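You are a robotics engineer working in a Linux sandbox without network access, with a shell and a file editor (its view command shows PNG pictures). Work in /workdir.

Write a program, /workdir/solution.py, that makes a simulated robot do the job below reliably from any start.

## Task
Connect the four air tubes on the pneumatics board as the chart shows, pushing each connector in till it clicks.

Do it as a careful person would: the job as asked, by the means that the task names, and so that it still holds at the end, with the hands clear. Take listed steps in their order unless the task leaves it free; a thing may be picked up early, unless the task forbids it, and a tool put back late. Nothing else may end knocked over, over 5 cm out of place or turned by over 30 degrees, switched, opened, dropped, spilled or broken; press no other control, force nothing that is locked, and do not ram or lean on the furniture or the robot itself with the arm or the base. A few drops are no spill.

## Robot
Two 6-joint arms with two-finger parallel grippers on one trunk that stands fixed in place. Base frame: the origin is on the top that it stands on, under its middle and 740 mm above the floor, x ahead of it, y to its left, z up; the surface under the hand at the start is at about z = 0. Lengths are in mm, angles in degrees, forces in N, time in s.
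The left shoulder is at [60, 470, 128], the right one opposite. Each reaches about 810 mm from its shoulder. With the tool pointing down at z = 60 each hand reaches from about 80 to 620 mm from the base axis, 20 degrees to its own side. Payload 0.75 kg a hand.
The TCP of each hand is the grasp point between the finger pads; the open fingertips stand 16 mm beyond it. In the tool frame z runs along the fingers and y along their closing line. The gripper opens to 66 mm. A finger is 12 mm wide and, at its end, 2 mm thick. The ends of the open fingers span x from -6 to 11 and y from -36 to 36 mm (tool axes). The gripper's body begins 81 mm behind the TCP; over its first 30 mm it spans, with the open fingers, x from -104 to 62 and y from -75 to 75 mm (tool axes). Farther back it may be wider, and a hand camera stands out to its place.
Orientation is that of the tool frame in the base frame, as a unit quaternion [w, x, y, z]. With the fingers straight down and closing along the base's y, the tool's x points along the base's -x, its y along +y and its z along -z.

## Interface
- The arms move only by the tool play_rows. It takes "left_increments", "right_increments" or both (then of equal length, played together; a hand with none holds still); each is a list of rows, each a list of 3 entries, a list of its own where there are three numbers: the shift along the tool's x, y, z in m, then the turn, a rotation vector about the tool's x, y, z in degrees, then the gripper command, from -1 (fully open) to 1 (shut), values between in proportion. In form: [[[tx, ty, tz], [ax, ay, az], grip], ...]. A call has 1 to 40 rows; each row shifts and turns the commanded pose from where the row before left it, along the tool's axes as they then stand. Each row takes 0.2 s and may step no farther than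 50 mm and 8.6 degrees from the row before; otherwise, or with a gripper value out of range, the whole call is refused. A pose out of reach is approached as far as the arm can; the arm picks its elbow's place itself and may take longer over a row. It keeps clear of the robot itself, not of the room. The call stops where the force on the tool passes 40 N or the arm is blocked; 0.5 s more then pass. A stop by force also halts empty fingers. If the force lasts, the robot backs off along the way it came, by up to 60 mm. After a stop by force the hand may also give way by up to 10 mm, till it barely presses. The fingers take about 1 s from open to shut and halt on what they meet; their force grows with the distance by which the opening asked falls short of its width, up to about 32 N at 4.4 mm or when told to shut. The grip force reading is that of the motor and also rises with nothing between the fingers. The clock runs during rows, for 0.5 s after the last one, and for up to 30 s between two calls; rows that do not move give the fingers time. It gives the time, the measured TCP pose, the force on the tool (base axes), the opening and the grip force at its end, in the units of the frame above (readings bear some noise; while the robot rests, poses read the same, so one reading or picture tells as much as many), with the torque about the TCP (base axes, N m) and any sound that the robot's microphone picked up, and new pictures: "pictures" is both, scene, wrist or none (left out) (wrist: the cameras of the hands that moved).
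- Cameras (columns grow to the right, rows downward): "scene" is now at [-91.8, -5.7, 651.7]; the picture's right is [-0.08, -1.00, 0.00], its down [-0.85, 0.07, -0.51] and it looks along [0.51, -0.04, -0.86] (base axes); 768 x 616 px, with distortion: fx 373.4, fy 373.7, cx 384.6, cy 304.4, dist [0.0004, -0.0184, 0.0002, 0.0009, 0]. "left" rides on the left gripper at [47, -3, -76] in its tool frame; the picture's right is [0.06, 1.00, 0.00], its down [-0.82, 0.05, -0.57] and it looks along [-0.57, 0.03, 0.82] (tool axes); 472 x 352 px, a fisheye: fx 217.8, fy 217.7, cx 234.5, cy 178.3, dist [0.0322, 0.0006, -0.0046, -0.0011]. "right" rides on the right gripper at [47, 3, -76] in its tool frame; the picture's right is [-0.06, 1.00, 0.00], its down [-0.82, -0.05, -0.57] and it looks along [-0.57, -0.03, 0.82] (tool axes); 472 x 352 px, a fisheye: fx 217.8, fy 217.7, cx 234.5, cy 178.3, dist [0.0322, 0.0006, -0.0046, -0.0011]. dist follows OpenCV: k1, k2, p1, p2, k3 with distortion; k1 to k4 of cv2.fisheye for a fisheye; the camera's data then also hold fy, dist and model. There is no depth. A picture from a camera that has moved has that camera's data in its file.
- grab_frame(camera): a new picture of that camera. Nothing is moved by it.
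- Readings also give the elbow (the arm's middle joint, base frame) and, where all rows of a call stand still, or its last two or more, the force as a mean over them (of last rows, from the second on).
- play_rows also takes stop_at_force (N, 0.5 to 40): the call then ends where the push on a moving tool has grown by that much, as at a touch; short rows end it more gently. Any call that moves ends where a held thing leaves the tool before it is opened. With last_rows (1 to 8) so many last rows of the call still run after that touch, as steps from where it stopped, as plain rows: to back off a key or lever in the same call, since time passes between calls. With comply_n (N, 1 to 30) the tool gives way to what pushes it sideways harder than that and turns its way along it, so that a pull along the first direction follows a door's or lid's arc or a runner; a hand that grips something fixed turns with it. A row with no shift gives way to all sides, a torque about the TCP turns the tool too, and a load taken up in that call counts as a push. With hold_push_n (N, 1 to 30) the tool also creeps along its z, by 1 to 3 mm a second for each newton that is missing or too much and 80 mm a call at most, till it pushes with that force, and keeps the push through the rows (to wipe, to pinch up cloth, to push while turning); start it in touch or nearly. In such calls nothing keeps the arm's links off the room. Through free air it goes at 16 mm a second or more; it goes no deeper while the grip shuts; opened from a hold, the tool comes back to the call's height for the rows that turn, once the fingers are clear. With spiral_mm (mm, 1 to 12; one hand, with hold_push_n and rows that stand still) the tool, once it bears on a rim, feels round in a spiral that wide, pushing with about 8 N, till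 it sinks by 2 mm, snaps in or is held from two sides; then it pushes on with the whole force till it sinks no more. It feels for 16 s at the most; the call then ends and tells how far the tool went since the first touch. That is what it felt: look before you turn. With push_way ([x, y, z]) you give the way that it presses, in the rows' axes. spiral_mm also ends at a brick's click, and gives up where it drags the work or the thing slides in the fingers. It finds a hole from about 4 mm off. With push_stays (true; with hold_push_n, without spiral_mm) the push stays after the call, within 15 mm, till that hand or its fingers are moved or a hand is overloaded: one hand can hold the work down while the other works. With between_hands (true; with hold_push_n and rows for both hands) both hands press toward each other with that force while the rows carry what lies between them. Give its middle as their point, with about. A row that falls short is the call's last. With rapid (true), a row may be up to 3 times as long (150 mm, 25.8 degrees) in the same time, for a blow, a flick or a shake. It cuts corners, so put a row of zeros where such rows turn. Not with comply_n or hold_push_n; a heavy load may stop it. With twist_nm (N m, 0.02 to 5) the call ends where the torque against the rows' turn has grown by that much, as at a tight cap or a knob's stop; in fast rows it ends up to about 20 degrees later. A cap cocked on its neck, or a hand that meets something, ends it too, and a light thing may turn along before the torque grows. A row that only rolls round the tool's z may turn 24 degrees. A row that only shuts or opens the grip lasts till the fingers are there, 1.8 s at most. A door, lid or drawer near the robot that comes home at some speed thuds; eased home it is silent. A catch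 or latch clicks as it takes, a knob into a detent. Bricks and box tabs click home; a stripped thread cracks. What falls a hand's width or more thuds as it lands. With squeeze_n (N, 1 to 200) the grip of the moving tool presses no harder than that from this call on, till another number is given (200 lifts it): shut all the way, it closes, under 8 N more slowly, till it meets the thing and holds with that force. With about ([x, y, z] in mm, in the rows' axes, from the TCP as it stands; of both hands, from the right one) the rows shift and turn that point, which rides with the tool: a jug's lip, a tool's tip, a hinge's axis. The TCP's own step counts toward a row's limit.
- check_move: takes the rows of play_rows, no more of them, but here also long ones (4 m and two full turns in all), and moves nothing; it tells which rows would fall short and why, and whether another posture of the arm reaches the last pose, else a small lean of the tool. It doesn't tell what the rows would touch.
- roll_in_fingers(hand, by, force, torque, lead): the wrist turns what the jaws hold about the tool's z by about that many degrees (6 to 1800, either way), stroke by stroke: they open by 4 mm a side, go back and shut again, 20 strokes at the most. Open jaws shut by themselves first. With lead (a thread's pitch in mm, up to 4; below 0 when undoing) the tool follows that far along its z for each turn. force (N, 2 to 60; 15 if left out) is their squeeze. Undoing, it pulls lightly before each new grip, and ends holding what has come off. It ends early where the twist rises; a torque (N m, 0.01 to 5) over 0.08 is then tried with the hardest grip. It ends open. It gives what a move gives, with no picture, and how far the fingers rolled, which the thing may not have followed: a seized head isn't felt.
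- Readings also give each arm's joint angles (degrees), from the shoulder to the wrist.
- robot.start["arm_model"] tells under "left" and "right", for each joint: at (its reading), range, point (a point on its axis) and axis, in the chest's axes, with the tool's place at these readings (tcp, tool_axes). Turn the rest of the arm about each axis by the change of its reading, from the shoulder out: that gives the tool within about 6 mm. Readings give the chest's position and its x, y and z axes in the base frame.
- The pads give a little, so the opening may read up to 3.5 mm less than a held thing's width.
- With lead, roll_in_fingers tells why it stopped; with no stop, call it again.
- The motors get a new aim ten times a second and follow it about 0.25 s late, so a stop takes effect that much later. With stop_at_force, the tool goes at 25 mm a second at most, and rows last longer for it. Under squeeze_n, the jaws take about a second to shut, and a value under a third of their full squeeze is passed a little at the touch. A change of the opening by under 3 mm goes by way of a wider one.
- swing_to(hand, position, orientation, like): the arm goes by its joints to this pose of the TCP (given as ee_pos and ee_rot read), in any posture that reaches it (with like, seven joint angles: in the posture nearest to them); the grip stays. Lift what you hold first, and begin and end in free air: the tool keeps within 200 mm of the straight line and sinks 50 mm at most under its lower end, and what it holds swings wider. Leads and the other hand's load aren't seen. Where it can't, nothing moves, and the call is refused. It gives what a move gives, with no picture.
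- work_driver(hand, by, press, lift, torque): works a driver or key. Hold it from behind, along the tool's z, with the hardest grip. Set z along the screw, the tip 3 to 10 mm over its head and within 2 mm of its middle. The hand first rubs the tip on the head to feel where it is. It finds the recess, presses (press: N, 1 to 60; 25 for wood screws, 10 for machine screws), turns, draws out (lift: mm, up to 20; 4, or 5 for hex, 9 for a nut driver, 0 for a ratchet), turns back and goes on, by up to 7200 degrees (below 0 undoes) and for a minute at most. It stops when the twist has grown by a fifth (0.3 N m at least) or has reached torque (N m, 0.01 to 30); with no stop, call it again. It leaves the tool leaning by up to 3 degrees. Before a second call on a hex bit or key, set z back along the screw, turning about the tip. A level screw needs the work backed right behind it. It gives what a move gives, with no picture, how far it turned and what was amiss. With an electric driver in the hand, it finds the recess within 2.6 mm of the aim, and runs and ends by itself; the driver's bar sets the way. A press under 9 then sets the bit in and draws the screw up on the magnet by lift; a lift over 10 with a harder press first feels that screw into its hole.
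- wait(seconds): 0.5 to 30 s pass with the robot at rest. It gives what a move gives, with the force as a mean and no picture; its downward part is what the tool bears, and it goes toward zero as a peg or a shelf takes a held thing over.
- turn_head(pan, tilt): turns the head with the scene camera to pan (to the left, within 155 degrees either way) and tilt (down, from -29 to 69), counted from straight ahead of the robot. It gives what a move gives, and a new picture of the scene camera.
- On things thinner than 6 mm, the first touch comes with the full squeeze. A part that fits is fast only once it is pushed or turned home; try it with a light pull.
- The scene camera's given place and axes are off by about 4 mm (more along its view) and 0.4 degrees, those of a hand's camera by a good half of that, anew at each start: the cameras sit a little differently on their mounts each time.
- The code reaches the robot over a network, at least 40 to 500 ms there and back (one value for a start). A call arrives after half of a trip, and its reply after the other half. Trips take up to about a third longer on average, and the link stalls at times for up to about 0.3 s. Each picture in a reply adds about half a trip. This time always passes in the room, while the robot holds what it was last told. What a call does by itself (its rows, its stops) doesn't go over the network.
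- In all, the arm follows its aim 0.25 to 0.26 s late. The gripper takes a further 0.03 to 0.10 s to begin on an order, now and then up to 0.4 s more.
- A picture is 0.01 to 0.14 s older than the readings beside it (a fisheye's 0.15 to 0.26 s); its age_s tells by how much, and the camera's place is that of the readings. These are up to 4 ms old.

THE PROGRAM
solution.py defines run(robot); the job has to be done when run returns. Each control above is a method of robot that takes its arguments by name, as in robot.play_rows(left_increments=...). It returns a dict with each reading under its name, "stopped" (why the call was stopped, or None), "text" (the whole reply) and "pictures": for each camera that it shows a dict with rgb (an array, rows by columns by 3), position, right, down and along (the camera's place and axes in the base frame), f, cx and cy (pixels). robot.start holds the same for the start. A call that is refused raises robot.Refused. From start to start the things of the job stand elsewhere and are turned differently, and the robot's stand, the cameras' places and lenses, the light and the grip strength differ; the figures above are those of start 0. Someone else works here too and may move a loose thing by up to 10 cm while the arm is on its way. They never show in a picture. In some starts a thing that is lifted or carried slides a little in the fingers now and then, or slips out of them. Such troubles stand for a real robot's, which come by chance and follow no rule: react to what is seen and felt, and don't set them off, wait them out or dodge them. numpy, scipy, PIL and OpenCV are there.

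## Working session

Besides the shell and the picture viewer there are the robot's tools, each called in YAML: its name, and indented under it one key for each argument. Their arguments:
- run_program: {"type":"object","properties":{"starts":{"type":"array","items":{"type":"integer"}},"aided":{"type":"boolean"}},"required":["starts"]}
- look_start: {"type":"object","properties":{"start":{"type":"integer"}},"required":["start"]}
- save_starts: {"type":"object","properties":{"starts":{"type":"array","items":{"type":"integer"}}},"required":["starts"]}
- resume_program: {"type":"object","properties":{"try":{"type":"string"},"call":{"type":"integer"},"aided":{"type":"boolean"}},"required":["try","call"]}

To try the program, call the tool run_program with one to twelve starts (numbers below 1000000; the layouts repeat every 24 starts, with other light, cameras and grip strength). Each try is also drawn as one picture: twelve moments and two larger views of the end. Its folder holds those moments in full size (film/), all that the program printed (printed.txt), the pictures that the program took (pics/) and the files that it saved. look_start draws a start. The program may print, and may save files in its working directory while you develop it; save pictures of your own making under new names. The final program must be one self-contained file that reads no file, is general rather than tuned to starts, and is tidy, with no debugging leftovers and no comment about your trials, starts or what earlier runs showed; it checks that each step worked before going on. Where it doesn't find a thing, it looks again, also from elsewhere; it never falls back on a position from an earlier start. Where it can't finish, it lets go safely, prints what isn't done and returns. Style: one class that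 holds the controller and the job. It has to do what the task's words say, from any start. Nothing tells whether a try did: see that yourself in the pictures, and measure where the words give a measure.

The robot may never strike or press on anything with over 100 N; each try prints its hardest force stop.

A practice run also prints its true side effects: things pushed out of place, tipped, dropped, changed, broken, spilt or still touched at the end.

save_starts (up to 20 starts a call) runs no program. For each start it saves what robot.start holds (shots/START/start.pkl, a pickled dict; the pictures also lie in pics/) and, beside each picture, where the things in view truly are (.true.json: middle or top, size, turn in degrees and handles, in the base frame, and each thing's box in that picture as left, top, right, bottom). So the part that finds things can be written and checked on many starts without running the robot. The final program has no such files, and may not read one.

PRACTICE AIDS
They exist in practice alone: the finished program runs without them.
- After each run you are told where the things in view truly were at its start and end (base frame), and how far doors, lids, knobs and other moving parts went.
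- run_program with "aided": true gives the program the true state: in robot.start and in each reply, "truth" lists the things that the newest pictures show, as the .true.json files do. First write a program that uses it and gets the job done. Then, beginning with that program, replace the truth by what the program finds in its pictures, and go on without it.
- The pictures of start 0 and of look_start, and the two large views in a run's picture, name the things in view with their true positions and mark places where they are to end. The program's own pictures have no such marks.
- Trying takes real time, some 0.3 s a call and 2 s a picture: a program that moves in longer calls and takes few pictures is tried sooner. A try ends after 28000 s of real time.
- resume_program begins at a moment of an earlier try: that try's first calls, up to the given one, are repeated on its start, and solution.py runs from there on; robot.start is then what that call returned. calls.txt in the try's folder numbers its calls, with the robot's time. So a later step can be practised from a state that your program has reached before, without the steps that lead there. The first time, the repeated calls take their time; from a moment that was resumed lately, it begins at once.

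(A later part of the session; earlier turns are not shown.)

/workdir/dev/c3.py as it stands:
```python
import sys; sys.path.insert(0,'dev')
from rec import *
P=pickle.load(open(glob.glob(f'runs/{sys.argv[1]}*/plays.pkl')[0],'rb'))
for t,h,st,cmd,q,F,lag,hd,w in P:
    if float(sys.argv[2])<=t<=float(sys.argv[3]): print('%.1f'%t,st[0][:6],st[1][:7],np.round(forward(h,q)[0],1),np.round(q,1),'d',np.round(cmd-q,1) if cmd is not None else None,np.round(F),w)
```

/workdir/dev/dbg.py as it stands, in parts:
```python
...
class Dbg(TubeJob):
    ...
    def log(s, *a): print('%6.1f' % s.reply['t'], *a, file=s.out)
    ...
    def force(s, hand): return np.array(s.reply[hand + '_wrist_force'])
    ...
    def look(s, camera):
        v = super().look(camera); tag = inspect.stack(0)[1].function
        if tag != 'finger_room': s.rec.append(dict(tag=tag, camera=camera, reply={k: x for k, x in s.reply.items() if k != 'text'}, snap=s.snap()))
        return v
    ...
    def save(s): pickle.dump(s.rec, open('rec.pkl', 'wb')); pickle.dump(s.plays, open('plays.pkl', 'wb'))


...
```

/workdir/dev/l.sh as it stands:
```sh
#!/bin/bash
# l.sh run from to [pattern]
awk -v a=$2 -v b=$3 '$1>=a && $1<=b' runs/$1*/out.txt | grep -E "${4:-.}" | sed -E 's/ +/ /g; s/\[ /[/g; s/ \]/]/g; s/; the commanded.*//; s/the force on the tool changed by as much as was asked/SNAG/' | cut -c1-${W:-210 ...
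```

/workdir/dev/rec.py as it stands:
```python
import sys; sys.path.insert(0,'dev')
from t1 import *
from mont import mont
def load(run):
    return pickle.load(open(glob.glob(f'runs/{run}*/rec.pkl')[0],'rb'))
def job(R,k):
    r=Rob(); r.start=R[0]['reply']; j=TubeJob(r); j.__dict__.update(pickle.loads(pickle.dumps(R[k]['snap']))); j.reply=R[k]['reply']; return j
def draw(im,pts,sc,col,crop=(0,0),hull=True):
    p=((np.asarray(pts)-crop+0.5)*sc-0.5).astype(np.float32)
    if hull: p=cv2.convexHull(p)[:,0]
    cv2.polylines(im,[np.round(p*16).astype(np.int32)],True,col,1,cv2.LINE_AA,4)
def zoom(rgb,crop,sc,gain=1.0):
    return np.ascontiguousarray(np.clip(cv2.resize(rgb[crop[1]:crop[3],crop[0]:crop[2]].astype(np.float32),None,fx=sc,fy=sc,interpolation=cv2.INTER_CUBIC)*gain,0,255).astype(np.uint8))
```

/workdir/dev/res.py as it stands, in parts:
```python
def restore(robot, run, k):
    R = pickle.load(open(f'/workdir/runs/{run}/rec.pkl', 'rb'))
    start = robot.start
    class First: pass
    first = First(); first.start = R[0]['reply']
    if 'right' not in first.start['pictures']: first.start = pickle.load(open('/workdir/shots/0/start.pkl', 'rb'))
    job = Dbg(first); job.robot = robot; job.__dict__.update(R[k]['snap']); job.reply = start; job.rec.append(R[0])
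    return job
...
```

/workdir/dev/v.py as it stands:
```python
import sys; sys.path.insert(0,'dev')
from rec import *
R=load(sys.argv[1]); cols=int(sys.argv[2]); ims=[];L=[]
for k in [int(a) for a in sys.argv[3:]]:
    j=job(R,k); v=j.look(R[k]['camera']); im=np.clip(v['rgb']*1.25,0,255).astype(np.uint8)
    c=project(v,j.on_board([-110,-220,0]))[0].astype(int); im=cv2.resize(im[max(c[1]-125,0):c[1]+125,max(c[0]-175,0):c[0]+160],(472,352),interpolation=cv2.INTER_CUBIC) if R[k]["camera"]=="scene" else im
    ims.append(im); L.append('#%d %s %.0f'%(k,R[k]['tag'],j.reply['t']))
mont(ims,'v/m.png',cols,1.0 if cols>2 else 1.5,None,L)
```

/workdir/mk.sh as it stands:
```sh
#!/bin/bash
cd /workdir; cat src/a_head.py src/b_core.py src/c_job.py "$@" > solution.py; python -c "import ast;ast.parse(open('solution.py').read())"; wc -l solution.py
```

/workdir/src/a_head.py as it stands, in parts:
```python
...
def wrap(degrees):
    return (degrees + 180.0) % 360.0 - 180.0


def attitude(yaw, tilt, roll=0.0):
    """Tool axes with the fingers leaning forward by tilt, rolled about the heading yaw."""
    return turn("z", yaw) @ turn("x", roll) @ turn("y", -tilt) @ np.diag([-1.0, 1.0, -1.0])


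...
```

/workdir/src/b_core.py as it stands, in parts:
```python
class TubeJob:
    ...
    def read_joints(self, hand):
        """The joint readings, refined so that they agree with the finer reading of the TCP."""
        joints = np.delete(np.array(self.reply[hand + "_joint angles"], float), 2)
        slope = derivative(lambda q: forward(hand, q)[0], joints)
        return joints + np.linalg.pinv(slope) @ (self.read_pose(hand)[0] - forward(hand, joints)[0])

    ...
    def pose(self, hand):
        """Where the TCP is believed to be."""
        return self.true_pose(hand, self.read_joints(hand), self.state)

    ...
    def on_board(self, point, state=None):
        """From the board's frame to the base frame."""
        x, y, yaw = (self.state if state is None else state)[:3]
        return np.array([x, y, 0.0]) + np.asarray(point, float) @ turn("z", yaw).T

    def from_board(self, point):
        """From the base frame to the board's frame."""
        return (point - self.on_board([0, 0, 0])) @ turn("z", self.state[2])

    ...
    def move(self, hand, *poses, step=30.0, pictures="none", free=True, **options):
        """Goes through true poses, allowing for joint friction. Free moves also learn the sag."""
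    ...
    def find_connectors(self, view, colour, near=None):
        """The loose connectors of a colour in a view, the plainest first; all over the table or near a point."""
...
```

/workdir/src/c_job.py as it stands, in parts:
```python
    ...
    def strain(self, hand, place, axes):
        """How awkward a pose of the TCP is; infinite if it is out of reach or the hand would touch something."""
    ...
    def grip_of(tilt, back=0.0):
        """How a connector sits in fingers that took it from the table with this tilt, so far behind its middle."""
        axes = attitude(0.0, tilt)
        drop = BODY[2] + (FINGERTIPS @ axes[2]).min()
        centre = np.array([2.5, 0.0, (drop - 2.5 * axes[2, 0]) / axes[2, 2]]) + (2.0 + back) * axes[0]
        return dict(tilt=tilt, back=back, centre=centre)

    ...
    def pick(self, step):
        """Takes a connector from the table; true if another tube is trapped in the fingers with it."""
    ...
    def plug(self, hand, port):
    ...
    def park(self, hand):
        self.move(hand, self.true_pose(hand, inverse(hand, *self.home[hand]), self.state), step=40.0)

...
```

run_program:
  starts: [28,34,45,27,30,32,37,38]
  aided: true

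```text
start 28: the program ran to its end; ended at 1200 s after 806 calls; force stops 1, the hardest at 58 N; side effects: none; picture: runs/020_start28/film.png
truly, at the start (base frame, mm): yellow air tube middle [144.0, -118.0, 3.0]; yellow connector middle [240.0, -72.0, 7.0], turned -79.0 degrees; yellow connector middle [250.0, -125.0, 7.0], turned -79.0 degrees; blue air tube middle [173.0, 78.0, 4.0]; blue connector middle [277.0, 93.0, 7.0], turned -97.0 degrees; blue connector middle [274.0, 38.0, 6.0], turned -100.0 degrees; black air tube middle [193.0, -263.0, 3.0]; black connector middle [277.0, -199.0, 7.0], turned -67.0 degrees; black connector middle [298.0, -248.0, 7.0], turned -67.0 degrees; red air tube middle [232.0, 26.0, 3.0]; red connector middle [337.0, 32.0, 7.0], turned -103.0 degrees; red connector middle [330.0, -22.0, 7.0], turned -101.0 degrees; valve terminal leaflet middle [536.0, 570.0, 133.0], turned -90.0 degrees; exhaust silencer middle [370.0, 334.0, 32.0], turned -90.0 degrees; solenoid coil middle [291.0, 352.0, 14.0], turned -90.0 degrees; exhaust silencer middle [370.0, 282.0, 32.0], turned -90.0 degrees
truly, at the end (base frame, mm): yellow air tube middle [306.0, 2.0, 41.0]; yellow connector middle [364.0, 105.0, 42.0], turned -89.0 degrees; yellow connector middle [364.0, 25.0, 42.0], turned -89.0 degrees; blue air tube middle [281.0, -153.0, 24.0]; blue connector middle [364.0, -110.0, 42.0], turned 91.0 degrees; blue connector middle [268.0, -284.0, 7.0], turned 53.0 degrees; black air tube middle [267.0, -225.0, 20.0]; black connector middle [365.0, -155.0, 42.0], turned -90.0 degrees; black connector middle [364.0, -280.0, 42.0], turned -90.0 degrees; red air tube middle [293.0, -285.0, 29.0]; red connector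 middle [364.0, -380.0, 42.0], turned -91.0 degrees; red connector middle [364.0, -200.0, 42.0], turned -89.0 degrees; valve terminal leaflet middle [536.0, 570.0, 133.0], turned -90.0 degrees; exhaust silencer middle [370.0, 334.0, 32.0], turned -90.0 degrees; solenoid coil middle [291.0, 352.0, 14.0], turned -90.0 degrees; exhaust silencer middle [370.0, 282.0, 32.0], turned -90.0 degrees
[  81.9 s] black connector clicked into port 4
[ 140.2 s] black connector clicked into port A
[ 200.8 s] red connector clicked into port 2
[ 230.8 s] the right fingers do not hold the connector (opening 0.0)
[ 322.4 s] red connector clicked into port B
[ 363.0 s] yellow connector laid down at a better place
[ 426.1 s] yellow connector clicked into port G
[ 489.2 s] yellow connector clicked into port P1
[ 546.5 s] the fingers did not get round the connector
[ 614.4 s] blue connector laid down at a better place
[ 669.4 s] blue connector laid down at a better place
[ 697.2 s] the right fingers do not hold the connector (opening 0.0)
[ 759.6 s] the fingers did not get round the connector
[ 812.4 s] the right arm stopped: stopped in row 4 (right hand): the force on the tool passed its limit at 58 N (the readings are from after the stop); the commanded pose is now the measured one
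[ 886.0 s] the port is not seen
[ 940.6 s] the connector is not seen in the fingers
[ 966.4 s] the blue connector is not where it was seen
[1051.6 s] blue connector clicked into port 1
[1072.4 s] the blue connector is not where it was seen
[1120.8 s] the blue connector is not where it was seen
Not done: blue at P2

start 34: the program ran to its end; ended at 1203 s after 711 calls; force stops 0; side effects: none; picture: runs/020_start34/film.png
truly, at the start (base frame, mm): yellow air tube middle [270.0, -290.0, 3.0]; yellow connector middle [362.0, -235.0, 7.0], turned -74.0 degrees; yellow connector middle [377.0, -287.0, 7.0], turned -74.0 degrees; blue air tube middle [154.0, -92.0, 3.0]; blue connector middle [254.0, -55.0, 7.0], turned -85.0 degrees; blue connector middle [259.0, -109.0, 7.0], turned -85.0 degrees; black air tube middle [308.0, -497.0, 3.0]; black connector middle [374.0, -413.0, 7.0], turned -53.0 degrees; black connector middle [407.0, -456.0, 7.0], turned -53.0 degrees; red air tube middle [285.0, -22.0, 3.0]; red connector middle [389.0, -42.0, 7.0], turned -116.0 degrees; red connector middle [366.0, -91.0, 7.0], turned -116.0 degrees; seal plate middle [220.0, 458.0, 12.0], turned -90.0 degrees; seal plate middle [220.0, 520.0, 12.0], turned -90.0 degrees; seal plate middle [220.0, 396.0, 12.0], turned -90.0 degrees; seal rest middle [220.0, 520.0, 5.0], turned -90.0 degrees
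truly, at the end (base frame, mm): yellow air tube middle [318.0, -11.0, 27.0]; yellow connector middle [414.0, 55.0, 42.0], turned -89.0 degrees; yellow connector middle [414.0, -25.0, 42.0], turned -89.0 degrees; blue air tube middle [353.0, -159.0, 28.0]; blue connector middle [387.0, -272.0, 44.0], turned -173.0 degrees; blue connector middle [415.0, -160.0, 42.0], turned -89.0 degrees; black air tube middle [328.0, -236.0, 24.0]; black connector middle [414.0, -205.0, 42.0], turned -90.0 degrees; black connector middle [413.0, -330.0, 42.0], turned -90.0 degrees; red air tube middle [322.0, -340.0, 23.0]; red connector middle [415.0, -250.0, 42.0], turned -89.0 degrees; red connector middle [414.0, -430.0, 42.0], turned -90.0 degrees; seal plate middle [220.0, 458.0, 12.0], turned -90.0 degrees; seal plate middle [220.0, 520.0, 12.0], turned -90.0 degrees; seal plate middle [220.0, 396.0, 12.0], turned -90.0 degrees; seal rest middle [220.0, 520.0, 5.0], turned -90.0 degrees
[  80.3 s] red connector laid down at a better place
[ 133.4 s] red connector laid down at a better place
[ 183.7 s] red connector laid down at a better place
[ 236.2 s] red connector laid down at a better place
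[ 311.2 s] yellow connector clicked into port G
[ 347.8 s] the right fingers do not hold the connector (opening 5.8)
[ 409.9 s] the fingers did not get round the connector
[ 460.9 s] blue connector laid down at a better place
[ 532.5 s] yellow connector clicked into port P1
[ 605.1 s] black connector clicked into port 4
[ 671.9 s] black connector clicked into port A
[ 747.4 s] red connector clicked into port B
[ 841.7 s] red connector clicked into port 2
[ 911.4 s] blue connector clicked into port 1
[ 951.3 s] the blue connector is not where it was seen
[ 996.3 s] the blue connector is not where it was seen
[1041.0 s] the blue connector is not where it was seen
[1085.9 s] the blue connector is not where it was seen
[1114.8 s] the blue connector is not where it was seen
[1143.1 s] the blue connector is not where it was seen
Not done: blue at P2

start 45: the program ran to its end; ended at 1093 s after 656 calls; force stops 0; side effects: none; picture: runs/020_start45/film.png
truly, at the start (base frame, mm): yellow air tube middle [171.0, -237.0, 4.0]; yellow connector middle [276.0, -204.0, 7.0], turned -82.0 degrees; yellow connector middle [271.0, -251.0, 7.0], turned -83.0 degrees; blue air tube middle [160.0, -47.0, 3.0]; blue connector middle [237.0, 26.0, 7.0], turned -61.0 degrees; blue connector middle [263.0, -21.0, 7.0], turned -61.0 degrees; black air tube middle [171.0, -311.0, 5.0]; black connector middle [272.0, -343.0, 6.0], turned -122.0 degrees; black connector middle [245.0, -388.0, 7.0], turned -124.0 degrees; red air tube middle [190.0, -131.0, 3.0]; red connector middle [288.0, -90.0, 7.0], turned -82.0 degrees; red connector middle [296.0, -143.0, 7.0], turned -82.0 degrees; valve terminal leaflet middle [536.0, 520.0, 133.0], turned -90.0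 degrees; exhaust silencer middle [370.0, 284.0, 32.0], turned -90.0 degrees; solenoid coil middle [291.0, 302.0, 14.0], turned -90.0 degrees; exhaust silencer middle [370.0, 232.0, 32.0], turned -90.0 degrees
truly, at the end (base frame, mm): yellow air tube middle [316.0, -50.0, 37.0]; yellow connector middle [364.0, 55.0, 42.0], turned -88.0 degrees; yellow connector middle [364.0, -25.0, 42.0], turned -88.0 degrees; blue air tube middle [309.0, -155.0, 39.0]; blue connector middle [365.0, -70.0, 42.0], turned -89.0 degrees; blue connector middle [365.0, -160.0, 42.0], turned -90.0 degrees; black air tube middle [316.0, -216.0, 31.0]; black connector middle [364.0, -330.0, 42.0], turned -91.0 degrees; black connector middle [365.0, -205.0, 42.0], turned -91.0 degrees; red air tube middle [273.0, -339.0, 19.0]; red connector middle [364.0, -250.0, 42.0], turned -90.0 degrees; red connector middle [365.0, -430.0, 42.0], turned -91.0 degrees; valve terminal leaflet middle [536.0, 520.0, 133.0], turned -90.0 degrees; exhaust silencer middle [370.0, 284.0, 32.0], turned -90.0 degrees; solenoid coil middle [291.0, 302.0, 14.0], turned -90.0 degrees; exhaust silencer middle [370.0, 232.0, 32.0], turned -90.0 degrees
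[  71.2 s] blue connector laid down at a better place
[ 116.1 s] blue connector laid down at a better place
[ 190.5 s] yellow connector clicked into port G
[ 260.9 s] yellow connector clicked into port P1
[ 331.1 s] red connector clicked into port B
[ 397.6 s] red connector clicked into port 2
[ 469.4 s] blue connector clicked into port P2
[ 536.6 s] blue connector clicked into port 1
[ 634.9 s] the right arm stopped: stopped in row 1 (right hand): the held thing left the tool; the commanded pose is now the measured one
[ 667.7 s] black connector clicked into port A
[ 794.3 s] the connector is in its port but did not click
[ 833.0 s] the connector is in its port but did not click
[ 873.0 s] the connector is in its port but did not click
[ 911.6 s] the connector is in its port but did not click
[1001.9 s] the black connector is not where it was seen
Not done: black at 4

start 27: the program ran to its end; ended at 712 s after 529 calls; force stops 0; side effects: none; picture: runs/020_start27/film.png
truly, at the start (base frame, mm): yellow air tube middle [331.0, -251.0, 3.0]; yellow connector middle [441.0, -247.0, 7.0], turned -112.0 degrees; yellow connector middle [421.0, -297.0, 7.0], turned -112.0 degrees; blue air tube middle [335.0, 18.0, 3.0]; blue connector middle [431.0, 64.0, 7.0], turned -79.0 degrees; blue connector middle [441.0, 11.0, 7.0], turned -79.0 degrees; black air tube middle [191.0, -309.0, 3.0]; black connector middle [282.0, -253.0, 7.0], turned -73.0 degrees; black connector middle [298.0, -304.0, 7.0], turned -73.0 degrees; red air tube middle [313.0, -149.0, 3.0]; red connector middle [396.0, -83.0, 7.0], turned -66.0 degrees; red connector middle [418.0, -132.0, 7.0], turned -66.0 degrees; seal plate middle [270.0, 458.0, 12.0],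 turned -90.0 degrees; seal plate middle [270.0, 520.0, 12.0], turned -90.0 degrees; seal plate middle [270.0, 396.0, 12.0], turned -90.0 degrees; seal rest middle [270.0, 520.0, 5.0], turned -90.0 degrees
truly, at the end (base frame, mm): yellow air tube middle [366.0, -1.0, 22.0]; yellow connector middle [464.0, 55.0, 42.0], turned -90.0 degrees; yellow connector middle [464.0, -25.0, 42.0], turned -89.0 degrees; blue air tube middle [375.0, -118.0, 22.0]; blue connector middle [464.0, -160.0, 42.0], turned -91.0 degrees; blue connector middle [465.0, -70.0, 42.0], turned -90.0 degrees; black air tube middle [366.0, -267.0, 21.0]; black connector middle [464.0, -205.0, 42.0], turned -89.0 degrees; black connector middle [464.0, -330.0, 42.0], turned -90.0 degrees; red air tube middle [389.0, -342.0, 30.0]; red connector middle [465.0, -430.0, 42.0], turned -90.0 degrees; red connector middle [464.0, -250.0, 42.0], turned -89.0 degrees; seal plate middle [270.0, 458.0, 12.0], turned -90.0 degrees; seal plate middle [270.0, 520.0, 12.0], turned -90.0 degrees; seal plate middle [270.0, 396.0, 12.0], turned -90.0 degrees; seal rest middle [270.0, 520.0, 5.0], turned -90.0 degrees
[  67.3 s] blue connector laid down at a better place
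[ 106.2 s] blue connector laid down at a better place
[ 148.0 s] yellow connector laid down at a better place
[ 210.3 s] yellow connector clicked into port G
[ 269.5 s] yellow connector clicked into port P1
[ 324.5 s] black connector clicked into port A
[ 388.0 s] black connector clicked into port 4
[ 443.2 s] red connector clicked into port 2
[ 499.8 s] red connector clicked into port B
[ 536.5 s] blue connector laid down at a better place
[ 575.0 s] blue connector laid down at a better place
[ 634.7 s] blue connector clicked into port P2
[ 707.3 s] blue connector clicked into port 1
All four tubes are connected.

start 30: the program ran to its end; ended at 764 s after 575 calls; force stops 0; side effects: none; picture: runs/020_start30/film.png
truly, at the start (base frame, mm): yellow air tube middle [273.0, -112.0, 3.0]; yellow connector middle [374.0, -139.0, 7.0], turned -119.0 degrees; yellow connector middle [349.0, -188.0, 7.0], turned -120.0 degrees; blue air tube middle [225.0, 38.0, 3.0]; blue connector middle [301.0, 112.0, 7.0], turned -60.0 degrees; blue connector middle [328.0, 66.0, 7.0], turned -60.0 degrees; black air tube middle [197.0, -248.0, 3.0]; black connector middle [298.0, -281.0, 7.0], turned -123.0 degrees; black connector middle [269.0, -326.0, 7.0], turned -123.0 degrees; red air tube middle [227.0, -43.0, 4.0]; red connector middle [333.0, -6.0, 7.0], turned -82.0 degrees; red connector middle [326.0, -61.0, 7.0], turned -86.0 degrees; exhaust silencer middle [420.0, 334.0, 32.0], turned -90.0 degrees; valve terminal leaflet middle [587.0, 570.0, 133.0], turned -90.0 degrees; solenoid coil middle [341.0, 352.0, 14.0], turned -90.0 degrees; exhaust silencer middle [420.0, 282.0, 32.0], turned -90.0 degrees
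truly, at the end (base frame, mm): yellow air tube middle [314.0, 64.0, 23.0]; yellow connector middle [415.0, 105.0, 42.0], turned -90.0 degrees; yellow connector middle [414.0, 25.0, 42.0], turned -89.0 degrees; blue air tube middle [315.0, -63.0, 23.0]; blue connector middle [415.0, -20.0, 42.0], turned -90.0 degrees; blue connector middle [415.0, -110.0, 42.0], turned -90.0 degrees; black air tube middle [316.0, -216.0, 22.0]; black connector middle [414.0, -155.0, 42.0], turned -90.0 degrees; black connector middle [415.0, -280.0, 42.0], turned -89.0 degrees; red air tube middle [337.0, -291.0, 35.0]; red connector middle [415.0, -380.0, 42.0], turned -89.0 degrees; red connector middle [415.0, -200.0, 42.0], turned -90.0 degrees; exhaust silencer middle [420.0, 334.0, 32.0], turned -90.0 degrees; solenoid coil middle [341.0, 352.0, 14.0], turned -90.0 degrees; valve terminal leaflet middle [587.0, 570.0, 133.0], turned -90.0 degrees; exhaust silencer middle [420.0, 282.0, 32.0], turned -90.0 degrees
[  63.7 s] blue connector laid down at a better place
[ 102.6 s] blue connector laid down at a better place
[ 164.8 s] yellow connector clicked into port G
[ 210.9 s] the port is not seen
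[ 290.1 s] yellow connector clicked into port P1
[ 347.9 s] black connector clicked into port 4
[ 424.6 s] black connector clicked into port A
[ 483.5 s] red connector clicked into port 2
[ 540.9 s] red connector clicked into port B
[ 587.0 s] the port is not seen
[ 632.1 s] the right fingers do not hold the connector (opening 0.0)
[ 701.4 s] blue connector clicked into port P2
[ 760.0 s] blue connector clicked into port 1
All four tubes are connected.

start 32: the program ran to its end; ended at 804 s after 575 calls; force stops 0; side effects: none; picture: runs/020_start32/film.png
truly, at the start (base frame, mm): yellow air tube middle [204.0, -124.0, 4.0]; yellow connector middle [310.0, -137.0, 7.0], turned -110.0 degrees; yellow connector middle [290.0, -187.0, 7.0], turned -112.0 degrees; blue air tube middle [244.0, 73.0, 3.0]; blue connector middle [345.0, 108.0, 7.0], turned -86.0 degrees; blue connector middle [349.0, 54.0, 7.0], turned -86.0 degrees; black air tube middle [203.0, -295.0, 3.0]; black connector middle [309.0, -282.0, 7.0], turned -98.0 degrees; black connector middle [301.0, -335.0, 7.0], turned -98.0 degrees; red air tube middle [268.0, -81.0, 3.0]; red connector middle [344.0, -6.0, 7.0], turned -60.0 degrees; red connector middle [371.0, -53.0, 7.0], turned -60.0 degrees; exhaust silencer middle [420.0, 334.0, 32.0], turned -90.0 degrees; valve terminal leaflet middle [586.0, 570.0, 133.0], turned -90.0 degrees; solenoid coil middle [341.0, 352.0, 14.0], turned -90.0 degrees; exhaust silencer middle [420.0, 282.0, 32.0], turned -90.0 degrees
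truly, at the end (base frame, mm): yellow air tube middle [317.0, 78.0, 23.0]; yellow connector middle [414.0, 105.0, 42.0], turned -89.0 degrees; yellow connector middle [414.0, 25.0, 42.0], turned -90.0 degrees; blue air tube middle [325.0, -69.0, 22.0]; blue connector middle [415.0, -110.0, 42.0], turned -90.0 degrees; blue connector middle [413.0, -20.0, 42.0], turned -90.0 degrees; black air tube middle [317.0, -216.0, 22.0]; black connector middle [415.0, -155.0, 42.0], turned -90.0 degrees; black connector middle [415.0, -280.0, 42.0], turned -91.0 degrees; red air tube middle [338.0, -290.0, 34.0]; red connector middle [415.0, -380.0, 42.0], turned -91.0 degrees; red connector middle [415.0, -200.0, 42.0], turned -90.0 degrees; exhaust silencer middle [420.0, 334.0, 32.0], turned -90.0 degrees; valve terminal leaflet middle [586.0, 570.0, 133.0], turned -90.0 degrees; solenoid coil middle [341.0, 352.0, 14.0], turned -90.0 degrees; exhaust silencer middle [420.0, 282.0, 32.0], turned -90.0 degrees
[  64.0 s] blue connector laid down at a better place
[ 105.0 s] blue connector laid down at a better place
[ 165.1 s] yellow connector clicked into port G
[ 222.7 s] blue connector laid down at a better place
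[ 275.4 s] yellow connector laid down at a better place
[ 343.3 s] yellow connector clicked into port P1
[ 421.3 s] black connector clicked into port 4
[ 501.4 s] black connector clicked into port A
[ 528.5 s] the right fingers do not hold the connector (opening 0.0)
[ 593.4 s] red connector clicked into port 2
[ 656.7 s] red connector clicked into port B
[ 719.5 s] blue connector clicked into port P2
[ 800.2 s] blue connector clicked into port 1
All four tubes are connected.

start 37: the program ran to its end; ended at 939 s after 690 calls; force stops 0; side effects: none; picture: runs/020_start37/film.png
truly, at the start (base frame, mm): yellow air tube middle [297.0, -133.0, 9.0]; yellow connector middle [398.0, -158.0, 7.0], turned -118.0 degrees; yellow connector middle [373.0, -206.0, 7.0], turned -118.0 degrees; blue air tube middle [258.0, 52.0, 3.0]; blue connector middle [343.0, 116.0, 7.0], turned -68.0 degrees; blue connector middle [364.0, 66.0, 7.0], turned -68.0 degrees; black air tube middle [214.0, -271.0, 3.0]; black connector middle [317.0, -300.0, 7.0], turned -120.0 degrees; black connector middle [290.0, -346.0, 7.0], turned -120.0 degrees; red air tube middle [236.0, -162.0, 3.0]; red connector middle [312.0, -87.0, 7.0], turned -60.0 degrees; red connector middle [339.0, -134.0, 7.0], turned -60.0 degrees; seal plate middle [220.0, 446.0, 12.0], turned -90.0 degrees; seal plate middle [220.0, 508.0, 12.0], turned -90.0 degrees; solenoid coil middle [269.0, 352.0, 14.0], turned -90.0 degrees; solenoid coil middle [341.0, 352.0, 14.0], turned -90.0 degrees
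truly, at the end (base frame, mm): yellow air tube middle [315.0, 66.0, 25.0]; yellow connector middle [413.0, 105.0, 42.0], turned -90.0 degrees; yellow connector middle [414.0, 25.0, 42.0], turned -90.0 degrees; blue air tube middle [326.0, -69.0, 22.0]; blue connector middle [415.0, -110.0, 42.0], turned -89.0 degrees; blue connector middle [414.0, -20.0, 42.0], turned -90.0 degrees; black air tube middle [317.0, -217.0, 22.0]; black connector middle [415.0, -155.0, 42.0], turned -90.0 degrees; black connector middle [415.0, -280.0, 42.0], turned -90.0 degrees; red air tube middle [340.0, -293.0, 30.0]; red connector middle [415.0, -380.0, 42.0], turned -90.0 degrees; red connector middle [414.0, -200.0, 42.0], turned -89.0 degrees; seal plate middle [220.0, 446.0, 12.0], turned -90.0 degrees; seal plate middle [220.0, 508.0, 12.0], turned -90.0 degrees; solenoid coil middle [269.0, 352.0, 14.0], turned -90.0 degrees; solenoid coil middle [341.0, 352.0, 14.0], turned -90.0 degrees
[  64.6 s] blue connector laid down at a better place
[  92.0 s] the right fingers do not hold the connector (opening 0.2)
[ 137.1 s] blue connector laid down at a better place
[ 179.3 s] yellow connector laid down at a better place
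[ 220.0 s] yellow connector laid down at a better place
[ 258.6 s] yellow connector laid down at a better place
[ 300.4 s] yellow connector laid down at a better place
[ 339.0 s] yellow connector laid down at a better place
[ 376.4 s] yellow connector laid down at a better place
[ 435.6 s] yellow connector clicked into port G
[ 501.2 s] yellow connector clicked into port P1
[ 539.1 s] red connector laid down at a better place
[ 576.2 s] red connector laid down at a better place
[ 633.4 s] black connector clicked into port 4
[ 688.1 s] black connector clicked into port A
[ 742.4 s] red connector clicked into port 2
[ 800.4 s] red connector clicked into port B
[ 858.5 s] blue connector clicked into port P2
[ 934.6 s] blue connector clicked into port 1
All four tubes are connected.

start 38: the program ran to its end; ended at 703 s after 561 calls; force stops 0; side effects: none; picture: runs/020_start38/film.png
truly, at the start (base frame, mm): yellow air tube middle [247.0, -281.0, 3.0]; yellow connector middle [323.0, -207.0, 7.0], turned -61.0 degrees; yellow connector middle [350.0, -254.0, 7.0], turned -61.0 degrees; blue air tube middle [285.0, 19.0, 3.0]; blue connector middle [366.0, 92.0, 7.0], turned -62.0 degrees; blue connector middle [386.0, 42.0, 7.0], turned -61.0 degrees; black air tube middle [301.0, -282.0, 7.0]; black connector middle [405.0, -273.0, 7.0], turned -100.0 degrees; black connector middle [397.0, -326.0, 6.0], turned -100.0 degrees; red air tube middle [209.0, -51.0, 4.0]; red connector middle [309.0, -9.0, 10.0], turned -83.0 degrees; red connector middle [314.0, -78.0, 7.0], turned -89.0 degrees; exhaust silencer middle [420.0, 334.0, 32.0], turned -90.0 degrees; valve terminal leaflet middle [587.0, 570.0, 133.0], turned -90.0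 degrees; solenoid coil middle [341.0, 352.0, 14.0], turned -90.0 degrees; exhaust silencer middle [420.0, 282.0, 32.0], turned -90.0 degrees
truly, at the end (base frame, mm): yellow air tube middle [314.0, 67.0, 24.0]; yellow connector middle [415.0, 105.0, 42.0], turned -90.0 degrees; yellow connector middle [415.0, 25.0, 42.0], turned -90.0 degrees; blue air tube middle [381.0, -102.0, 23.0]; blue connector middle [415.0, -110.0, 42.0], turned -91.0 degrees; blue connector middle [414.0, -20.0, 42.0], turned -90.0 degrees; black air tube middle [317.0, -215.0, 24.0]; black connector middle [414.0, -155.0, 42.0], turned -90.0 degrees; black connector middle [414.0, -280.0, 42.0], turned -90.0 degrees; red air tube middle [334.0, -289.0, 38.0]; red connector middle [415.0, -380.0, 42.0], turned -90.0 degrees; red connector middle [415.0, -200.0, 42.0], turned -90.0 degrees; exhaust silencer middle [420.0, 334.0, 32.0], turned -90.0 degrees; valve terminal leaflet middle [587.0, 570.0, 133.0], turned -90.0 degrees; solenoid coil middle [341.0, 352.0, 14.0], turned -90.0 degrees; exhaust silencer middle [420.0, 282.0, 32.0], turned -90.0 degrees
[  62.4 s] blue connector laid down at a better place
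[ 105.5 s] blue connector laid down at a better place
[ 146.3 s] yellow connector laid down at a better place
[ 205.2 s] yellow connector clicked into port G
[ 268.5 s] yellow connector clicked into port P1
[ 393.9 s] black connector clicked into port 4
[ 476.2 s] black connector clicked into port A
[ 529.8 s] red connector clicked into port 2
[ 585.9 s] red connector clicked into port B
[ 641.6 s] blue connector clicked into port P2
[ 699.1 s] blue connector clicked into port 1
All four tubes are connected.
```

```bash
cd /workdir; W=150 dev/l.sh 020_start28 0 1100 "PLAN|NOTE|spot|crowding 0.[1-9]|room" | grep -v "clicked into\|better place"; python - <<'E'
import pickle
for r in ('020_start28','020_start34','020_start45'):
    R=pickle.load(open(f'/workdir/runs/{r}/rec.pkl','rb')); print([k for k,x in enumerate(R) if x['camera']=='scene'])
E
```

```text
 25.0 #7 PLAN black [270.9 -204.] yaw 23 sc 0.95 clut 0.00 cost 2.0 4 right 30.0 blaredyelblu
 86.2 #14 PLAN black [293.7 -248.4] yaw -21 sc 0.96 clut 0.00 cost 0.8 A right 30.0 blaredyelblu
 143.9 #21 PLAN red [321.8 -25.1] yaw -10 sc 0.99 clut 0.42 cost 5.8 2 right 30.0 redyelblu
 204.9 #28 PLAN red [309.5 32.6] yaw 43 sc 0.98 clut 0.27 cost 2.5 B right 30.0 redyelblu
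 230.8 NOTE the right fingers do not hold the connector (opening 0.0)
 241.3 #33 PLAN red [306.7 34.3] yaw 46 sc 0.93 clut 0.35 cost 5.1 B right 22.0 redyelblu
 325.8 #41 PLAN yellow [233. -105.6] yaw -1 sc 0.95 clut 1.00 cost 11.0 G right 30.0 ASIDE yelblu
 333.6 room [12.5 7.5] mate 0
 346.9 spot [224.1 -49. 6.5]
 367.9 #46 PLAN yellow [225.6 -53.3] yaw 8 sc 0.97 clut 1.00 cost 6.6 G left 30.0 yelblu
 430.6 #53 PLAN yellow [246.4 -124.] yaw -81 sc 0.96 clut 0.54 cost 2.8 P1 left 30.0 yelblu
 439.4 room [12.5 8.5] mate 0
 493.9 #60 PLAN blue [202.4 60.4] yaw 131 sc 0.94 clut 0.78 cost 6.1 P2 right 30.0 blu
 502.7 room [7.5 12.5] mate 0
 546.5 NOTE the fingers did not get round the connector
 556.8 #66 PLAN blue [205. 59.] yaw 117 sc 0.89 clut 0.73 cost 8.3 P2 right 38.0 blu
 593.3 crowding 0.127
 593.3 spot [244.6 53.6 6.5]
 619.7 #72 PLAN blue [237.8 47.8] yaw 38 sc 0.78 clut 1.00 cost 7.0 P2 right 30.0 blu
 628.0 room [12.5 7.5] mate 0
 652.8 spot [244.3 -6.4 6.5]
 674.3 #78 PLAN blue [238.2 25.9] yaw 32 sc 0.81 clut 1.00 cost 3.6 1 right 30.0 blu
 682.4 room [12.5 7.5] mate 0
 697.2 NOTE the right fingers do not hold the connector (opening 0.0)
 707.6 #83 PLAN blue [237.2 26.2] yaw 37 sc 0.82 clut 1.00 cost 6.2 1 right 38.0 blu
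 715.9 room [12.5 7.5] mate 0
 759.6 NOTE the fingers did not get round the connector
 769.5 #89 PLAN blue [238.9 27.7] yaw 38 sc 0.75 clut 1.00 cost 8.8 1 right 22.0 blu
 777.5 room [12.5 7.5] mate 0
 812.4 NOTE the right arm stopped: stopped in row 4 (right hand): the force on the tool passed its limit at 58 N (the readings are from after the stop
 812.4 spot [283.8 -111.6 6.5]
 834.9 #96 PLAN blue [289.9 -116.4] yaw -37 sc 0.92 clut 0.40 cost 4.9 P2 right 30.0 blu
 886.0 NOTE the port is not seen
 893.1 spot [304.1 -66.7 6.5]
 915.0 #104 PLAN blue [302.5 -67.3] yaw 4 sc 0.89 clut 0.03 cost 0.4 1 right 30.0 blu
 940.6 NOTE the connector is not seen in the fingers
 940.6 spot [303.8 -111.7 6.5]
 961.8 #110 PLAN blue [294.6 -111.8] yaw -31 sc 0.88 clut 0.29 cost 3.9 1 right 38.0 blu
 966.4 NOTE the blue connector is not where it was seen
 975.4 #112 PLAN blue [294.6 -111.8] yaw -31 sc 0.89 clut 0.28 cost 6.1 1 right 22.0 blu
1068.8 #123 PLAN blue [260.8 -280.7] yaw -51 sc 0.54 clut 1.00 cost 5.8 P2 right 30.0 blu
1072.4 NOTE the blue connector is not where it was seen
[0, 7, 14, 21, 28, 33, 41, 46, 53, 60, 66, 72, 78, 83, 89, 96, 104, 110, 112, 120, 125, 131, 136, 142, 148, 154]
[0, 8, 13, 18, 23, 28, 35, 40, 46, 51, 58, 65, 73, 80, 89, 96, 101, 107, 112, 118, 123, 129, 134, 140, 146, 152, 157, 162, 167]
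[0, 8, 13, 18, 25, 32, 39, 46, 53, 60, 71, 73, 85, 87, 89, 91, 98, 105, 113, 120, 127, 134]
```

```bash
cd /workdir && python dev/v.py 020_start28 3 28 41 46 53 60 72 78 96 104 110 120 154
```

```text
(no output)
```

View /workdir/v/m.png

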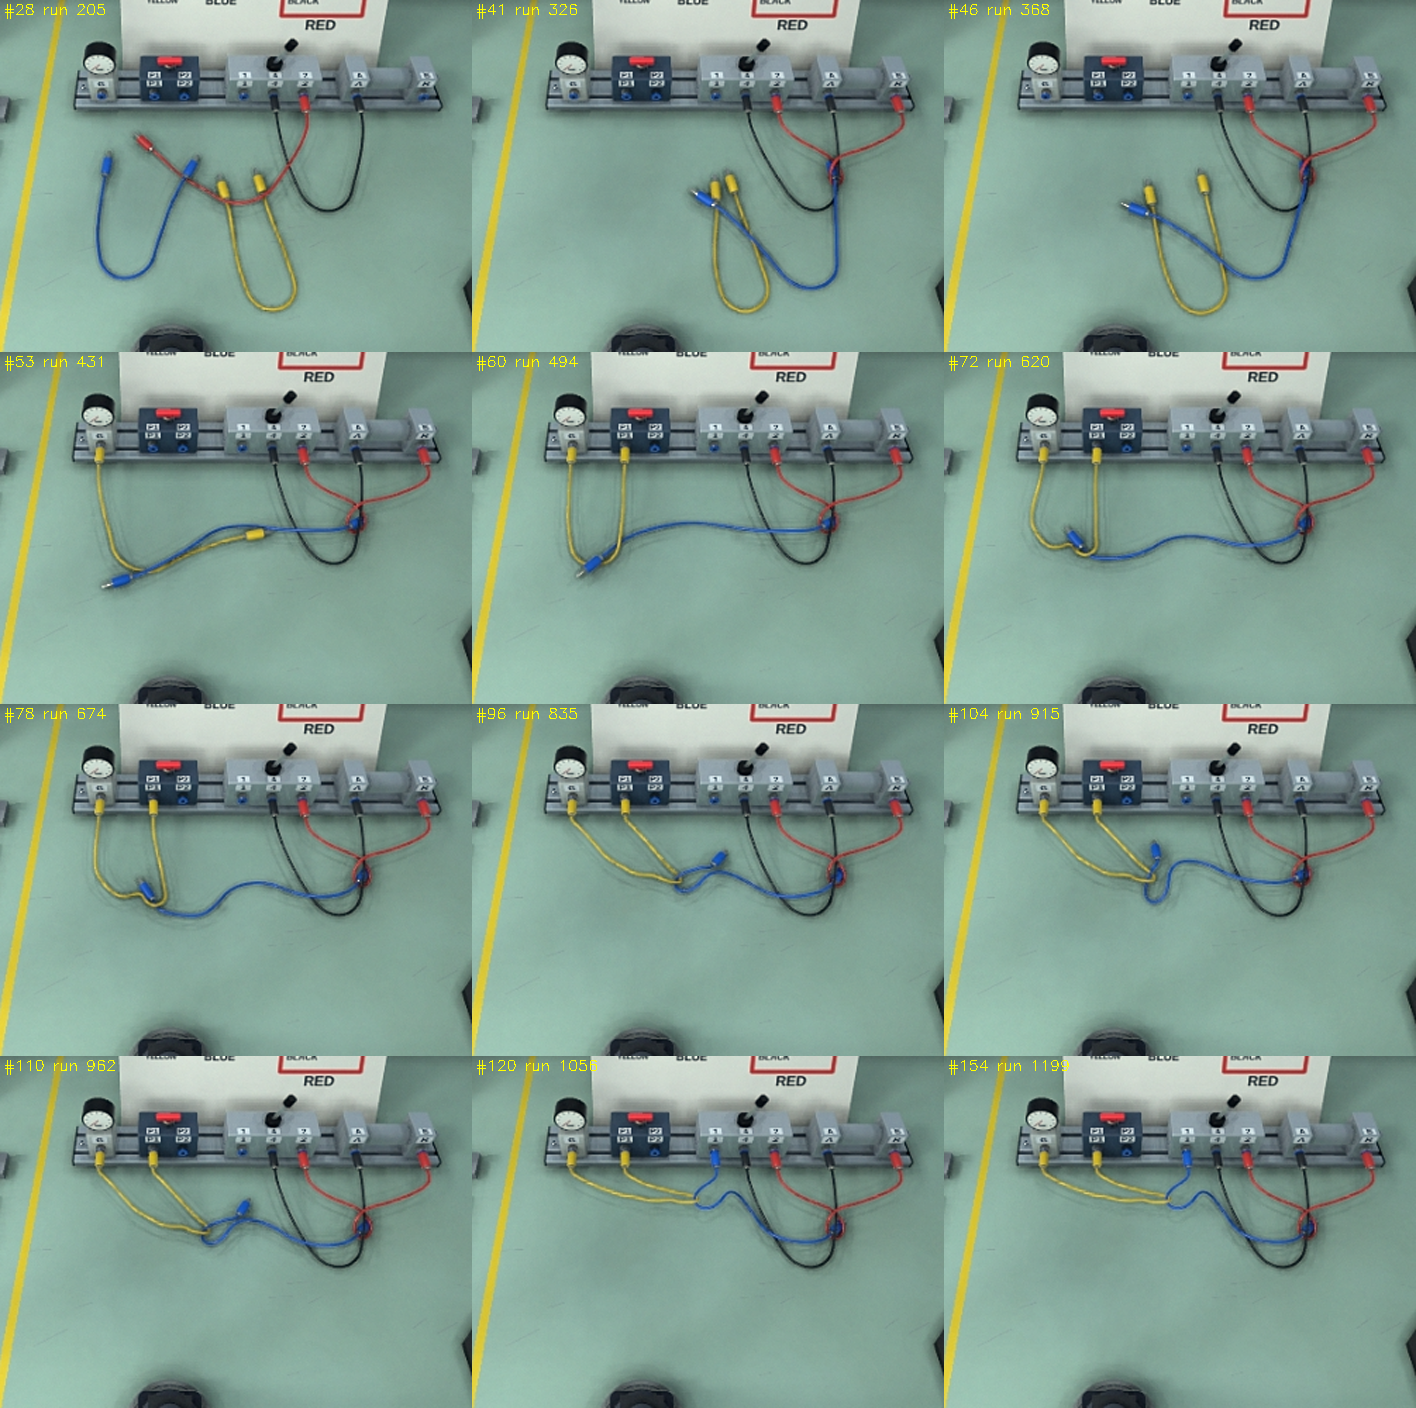

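```bash
cd /workdir && cat dev/res.py; cat dev/x1.py; grep -n "2[0-9]\.[0-9] s" runs/020_start28/calls.txt | head -8; W=200 dev/l.sh 020_start28 777 813; python dev/c3.py 020_start28 800 813
```

```text
def restore(robot, run, k):
    R = pickle.load(open(f'/workdir/runs/{run}/rec.pkl', 'rb'))
    start = robot.start
    class First: pass
    first = First(); first.start = R[0]['reply']
    if 'right' not in first.start['pictures']: first.start = pickle.load(open('/workdir/shots/0/start.pkl', 'rb'))
    job = Dbg(first); job.robot = robot; job.__dict__.update(R[k]['snap']); job.reply = start; job.rec.append(R[0])
    return job
def shot(job, hand, name):
    from PIL import Image
    job.reply = dict(job.reply, pictures={})
    Image.fromarray(job.picture(hand)['rgb']).save(name + '.png')
def run(robot):
    global PUSH_FORCE
    job = restore(robot, '015_start22', 46); hand = 'right'
    mouth = job.sight_mouth(hand, job.look(hand), job.mouth('B'), 8.0)
    PUSH_FORCE = 11.5
    job.insert(hand, mouth, 0.0, 4.0)
    n = [0]; play = job.play
    def spy(h, rows, pictures='none', **o):
        try: play(h, rows, pictures, **o)
        finally:
            d = job.from_board(job.tip(job.pose(hand)))
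            n[0] += 1; shot(job, hand, 's%02d' % n[0])
            job.log(n[0], d, job.force(hand), job.conn('red', job.mouth('B')), job.width(hand))
    job.play = spy
    job.move(hand, job.pose(hand), free=False)
    tip = job.tip(job.pose(hand))
    job.set_opening(hand, 22.0)
    job.move(hand, job.plugging_pose(job.held, tip - 23 * job.inward(), 0.0), step=6.0)
    job.move(hand, job.plugging_pose(job.held, tip - 21 * job.inward(), 0.0), step=6.0)
    job.set_opening(hand, 0.0)
    line = job.tip(job.pose(hand)); force = 6.0; job.clicked = False
    while not job.clicked and force < 34:
        d = job.depth(hand, line)
        command = job.goal_joints(hand, *job.plugging_pose(job.held, line + d * job.inward(), 0.0), job.read_joints(hand)) + job.lag[hand] + job.pressing(hand, force)
        job.play(hand, job.rows_to(hand, command, 4.0)); force += 2.5
    job.move(hand, job.pose(hand), free=False)
    job.play(hand, job.rows_to(hand, job.read_joints(hand) + job.lag[hand] + job.pressing(hand, -11), 4.0) + job.still(hand, 2))
    job.let_go(hand)
7:7 21.0 s play_rows
8:8 25.0 s play_rows
9:9 25.2 s grab_frame
10:10 29.9 s play_rows
77:77 120.3 s play_rows
78:78 121.2 s play_rows
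79:79 122.2 s play_rows
80:80 123.2 s play_rows
 777.5 #91 again2 [242.8 34.1 3.7] [0.2 0.5 -0.8] yaw 38->38 p0 sc 0.94 cov 0.01 TRUE[-1.9 1.4 2.3] y-141 t90
 777.5 room [12.5 7.5] mate 0
 784.5 touch [2.3 1.1 3.] 5 F7
 784.5 #92 again1 [239.3 32.8 9.4] [1.1 2.4 0.] yaw 38->41 p0 sc 0.77 cov 0.04 TRUE[1.7 3.6 -1.4] y-139 t95
 800.5 touch [0.5 1.4 3.] 13 F7
 800.5 #93 again1 [238.7 35.4 9.4] [-0.6 2.7 0.] yaw 41->45 p0 sc 0.68 cov 0.05 TRUE[1.5 3.7 0.6] y-131 t103
 804.8 crowding 0.055
 810.8 #95 ring [0. 0. 0.5] tip-ring [-38.3 13.2 11.8]
 810.8 #95 held [0.8 0. 12.9] -> [-0. -0. 12.4] tilt 21->21 sc 0.80 w 10.7 t90 TRUE[6.9 1. -2.7] y-179 t91
 812.4 NOTE the right arm stopped: stopped in row 4 (right hand): the force on the tool passed its limit at 58 N (the readings are from after the stop)
 812.4 spot [283.8 -111.6 6.5]
800.5 creep touch_d [233.3  32.3  21.7] [ 76.1  30.8  89.2 -20.5  42.6  46.1] d [-0.3 -0.2  0.1  1.6 -0.1 -0.7] [-1.  2.  7.] 20.1
802.5 set_op pick [233.4  31.5  19.3] [ 76.1  31.1  89.2 -20.6  42.5  45.8] d [-0.3 -0.4  0.   1.7 -0.1 -0.4] [0. 2. 4.] 10.7
804.8 move pick [232.6  30.6  53.2] [ 76.2  28.1  87.  -18.8  47.9  43.5] d [ 0.3 -1.9 -0.8  1.4 -0.3 -0.5] [-1. -0. -7.] 10.7
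808.9 move carry [299.4 -85.5  96.1] [ 69.   19.4  93.  -27.8  66.7  75.4] d [-1.9 -1.8  1.   1.1  2.1 -0.5] [ 8. 23. -6.] 10.7
810.8 move carry [303.4 -92.4  67.3] [ 68.2  21.4  96.1 -28.9  62.8  77.9] d [-2.4  0.1  1.6  1.1  1.6 -0.4] [ 4. 18.  3.] 10.7
812.4 move line_up [307.6 -98.7  60.3] [ 67.2  22.1  96.2 -28.4  62.9  77. ] d [ 0.  -0.1  0.1 -0.1 -0.1  0.1] [-1. -2. -3.] 11.2
```

```bash
cd /workdir && cat >> dev/res.py <<'E'
def where(job, name):
    from PIL import Image
    r = job.robot.grab_frame(camera='scene'); Image.fromarray(r['pictures']['scene']['rgb']).save(name + '.png')
    T = r.get('truth') or []; T = T['things'] if isinstance(T, dict) else T
    job.log(name, ' '.join('%s%s y%d t%d' % (t['name'][:3], np.round(job.from_board(np.array(t['centre']))), wrap(t['yaw'] + 90), t['tilt']) for t in T if t['name'].endswith('connector')))
E
cat > dev/x1.py <<'E'
def run(robot):
    job = restore(robot, '020_start28', 7); hand = 'right'
    view = job.look('scene'); c = min(job.find_connectors(view, 'red')[:2], key=lambda c: c['centre'][1])
    job.pick(dict(c, hand=hand, grip=job.grip_of(30.0), port='B'))
    def go(x, y, z, name, yaw=0.0):
        p = job.on_board([x, y, z]), attitude(yaw, 30.0)
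        job.move(hand, p, step=15.0); job.log(name, 'strain %.1f' % job.strain(hand, *p), job.from_board(job.pose(hand)[0]), job.read_joints(hand), job.force(hand)); where(job, name)
    x, y, _ = job.from_board(job.pose(hand)[0])
    go(x - 20, y, 150, 'a1'); go(x - 40, y, 230, 'a2'); go(-110, y - 50, 300, 'a3'); go(-110, y - 100, 350, 'a4')
    go(-110, -330, 350, 'a5'); go(-110, -400, 280, 'a6'); go(-110, -470, 200, 'a7'); go(-60, -485, 90, 'a8')
    job.plug(hand, 'B'); job.park(hand); where(job, 'a9')
    job.save()
E
./mk.sh dev/dbg.py dev/res.py dev/x1.py
```

```text
1459 solution.py
```

resume_program:
  try: "020_start28"
  call: 8
  aided: true

```text
start 28: the program crashed; ended at 62 s after 26 calls; force stops 0; side effects: pn red tube b is still touched; picture: runs/021_start28/film.png
truly, at the start (base frame, mm): yellow air tube middle [144.0, -118.0, 3.0]; yellow connector middle [240.0, -72.0, 7.0], turned -79.0 degrees; yellow connector middle [250.0, -125.0, 7.0], turned -79.0 degrees; blue air tube middle [173.0, 78.0, 4.0]; blue connector middle [277.0, 93.0, 7.0], turned -97.0 degrees; blue connector middle [274.0, 38.0, 6.0], turned -100.0 degrees; black air tube middle [193.0, -263.0, 3.0]; black connector middle [277.0, -199.0, 7.0], turned -67.0 degrees; black connector middle [298.0, -248.0, 7.0], turned -67.0 degrees; red air tube middle [232.0, 26.0, 3.0]; red connector middle [337.0, 32.0, 7.0], turned -103.0 degrees; red connector middle [330.0, -22.0, 7.0], turned -101.0 degrees; valve terminal leaflet middle [536.0, 570.0, 133.0], turned -90.0 degrees; exhaust silencer middle [370.0, 334.0, 32.0], turned -90.0 degrees; solenoid coil middle [291.0, 352.0, 14.0], turned -90.0 degrees; exhaust silencer middle [370.0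, 282.0, 32.0], turned -90.0 degrees
truly, at the end (base frame, mm): yellow air tube middle [144.0, -118.0, 3.0]; yellow connector middle [240.0, -72.0, 7.0], turned -77.0 degrees; yellow connector middle [250.0, -125.0, 7.0], turned -79.0 degrees; blue air tube middle [168.0, 19.0, 4.0]; blue connector middle [278.0, 92.0, 7.0], turned -76.0 degrees; blue connector middle [235.0, -100.0, 7.0], turned -139.0 degrees; black air tube middle [193.0, -264.0, 3.0]; black connector middle [277.0, -199.0, 7.0], turned -67.0 degrees; black connector middle [298.0, -248.0, 7.0], turned -67.0 degrees; red air tube middle [201.0, -242.0, 201.0]; red connector middle [192.0, -225.0, 19.0], turned 85.0 degrees; red connector middle [273.0, -227.0, 340.0], turned -89.0 degrees; valve terminal leaflet middle [536.0, 570.0, 133.0], turned -90.0 degrees; exhaust silencer middle [370.0, 334.0, 32.0], turned -90.0 degrees; exhaust silencer middle [370.0, 282.0, 32.0], turned -90.0 degrees; solenoid coil middle [291.0, 352.0, 14.0], turned -90.0 degrees
Traceback (most recent call last):
  File "solution.py", line 1457, in run
    go(-110, -330, 350, 'a5'); go(-110, -400, 280, 'a6'); go(-110, -470, 200, 'a7'); go(-60, -485, 90, 'a8')
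                               ~~^^^^^^^^^^^^^^^^^^^^^^^
  File "solution.py", line 1454, in go
    job.move(hand, p, step=15.0); job.log(name, 'strain %.1f' % job.strain(hand, *p), job.from_board(job.pose(hand)[0]), job.read_joints(hand), job.force(hand)); where(job, name)
    ~~~~~~~~^^^^^^^^^^^^^^^^^^^^
  File "solution.py", line 338, in move
    self.play(hand, rows + self.still(hand, 2 if len(rows) > 2 or pictures != "none" else 0), pictures, **options)
    ~~~~~~~~~^^^^^^^^^^^^^^^^^^^^^^^^^^^^^^^^^^^^^^^^^^^^^^^^^^^^^^^^^^^^^^^^^^^^^^^^^^^^^^^^^^^^^^^^^^^^^^^^^^^^^
  File "solution.py", line 1359, in play
    try: super().play(hand, rows, pictures, **o)
         ~~~~~~~~~~~~^^^^^^^^^^^^^^^^^^^^^^^^^^^
  File "solution.py", line 309, in play
    self.reply = self.robot.play_rows(**options)
                 ~~~~~~~~~~~~~~~~~~~~^^^^^^^^^^^
Refused: row 7 steps farther than a row can; nothing moved
```

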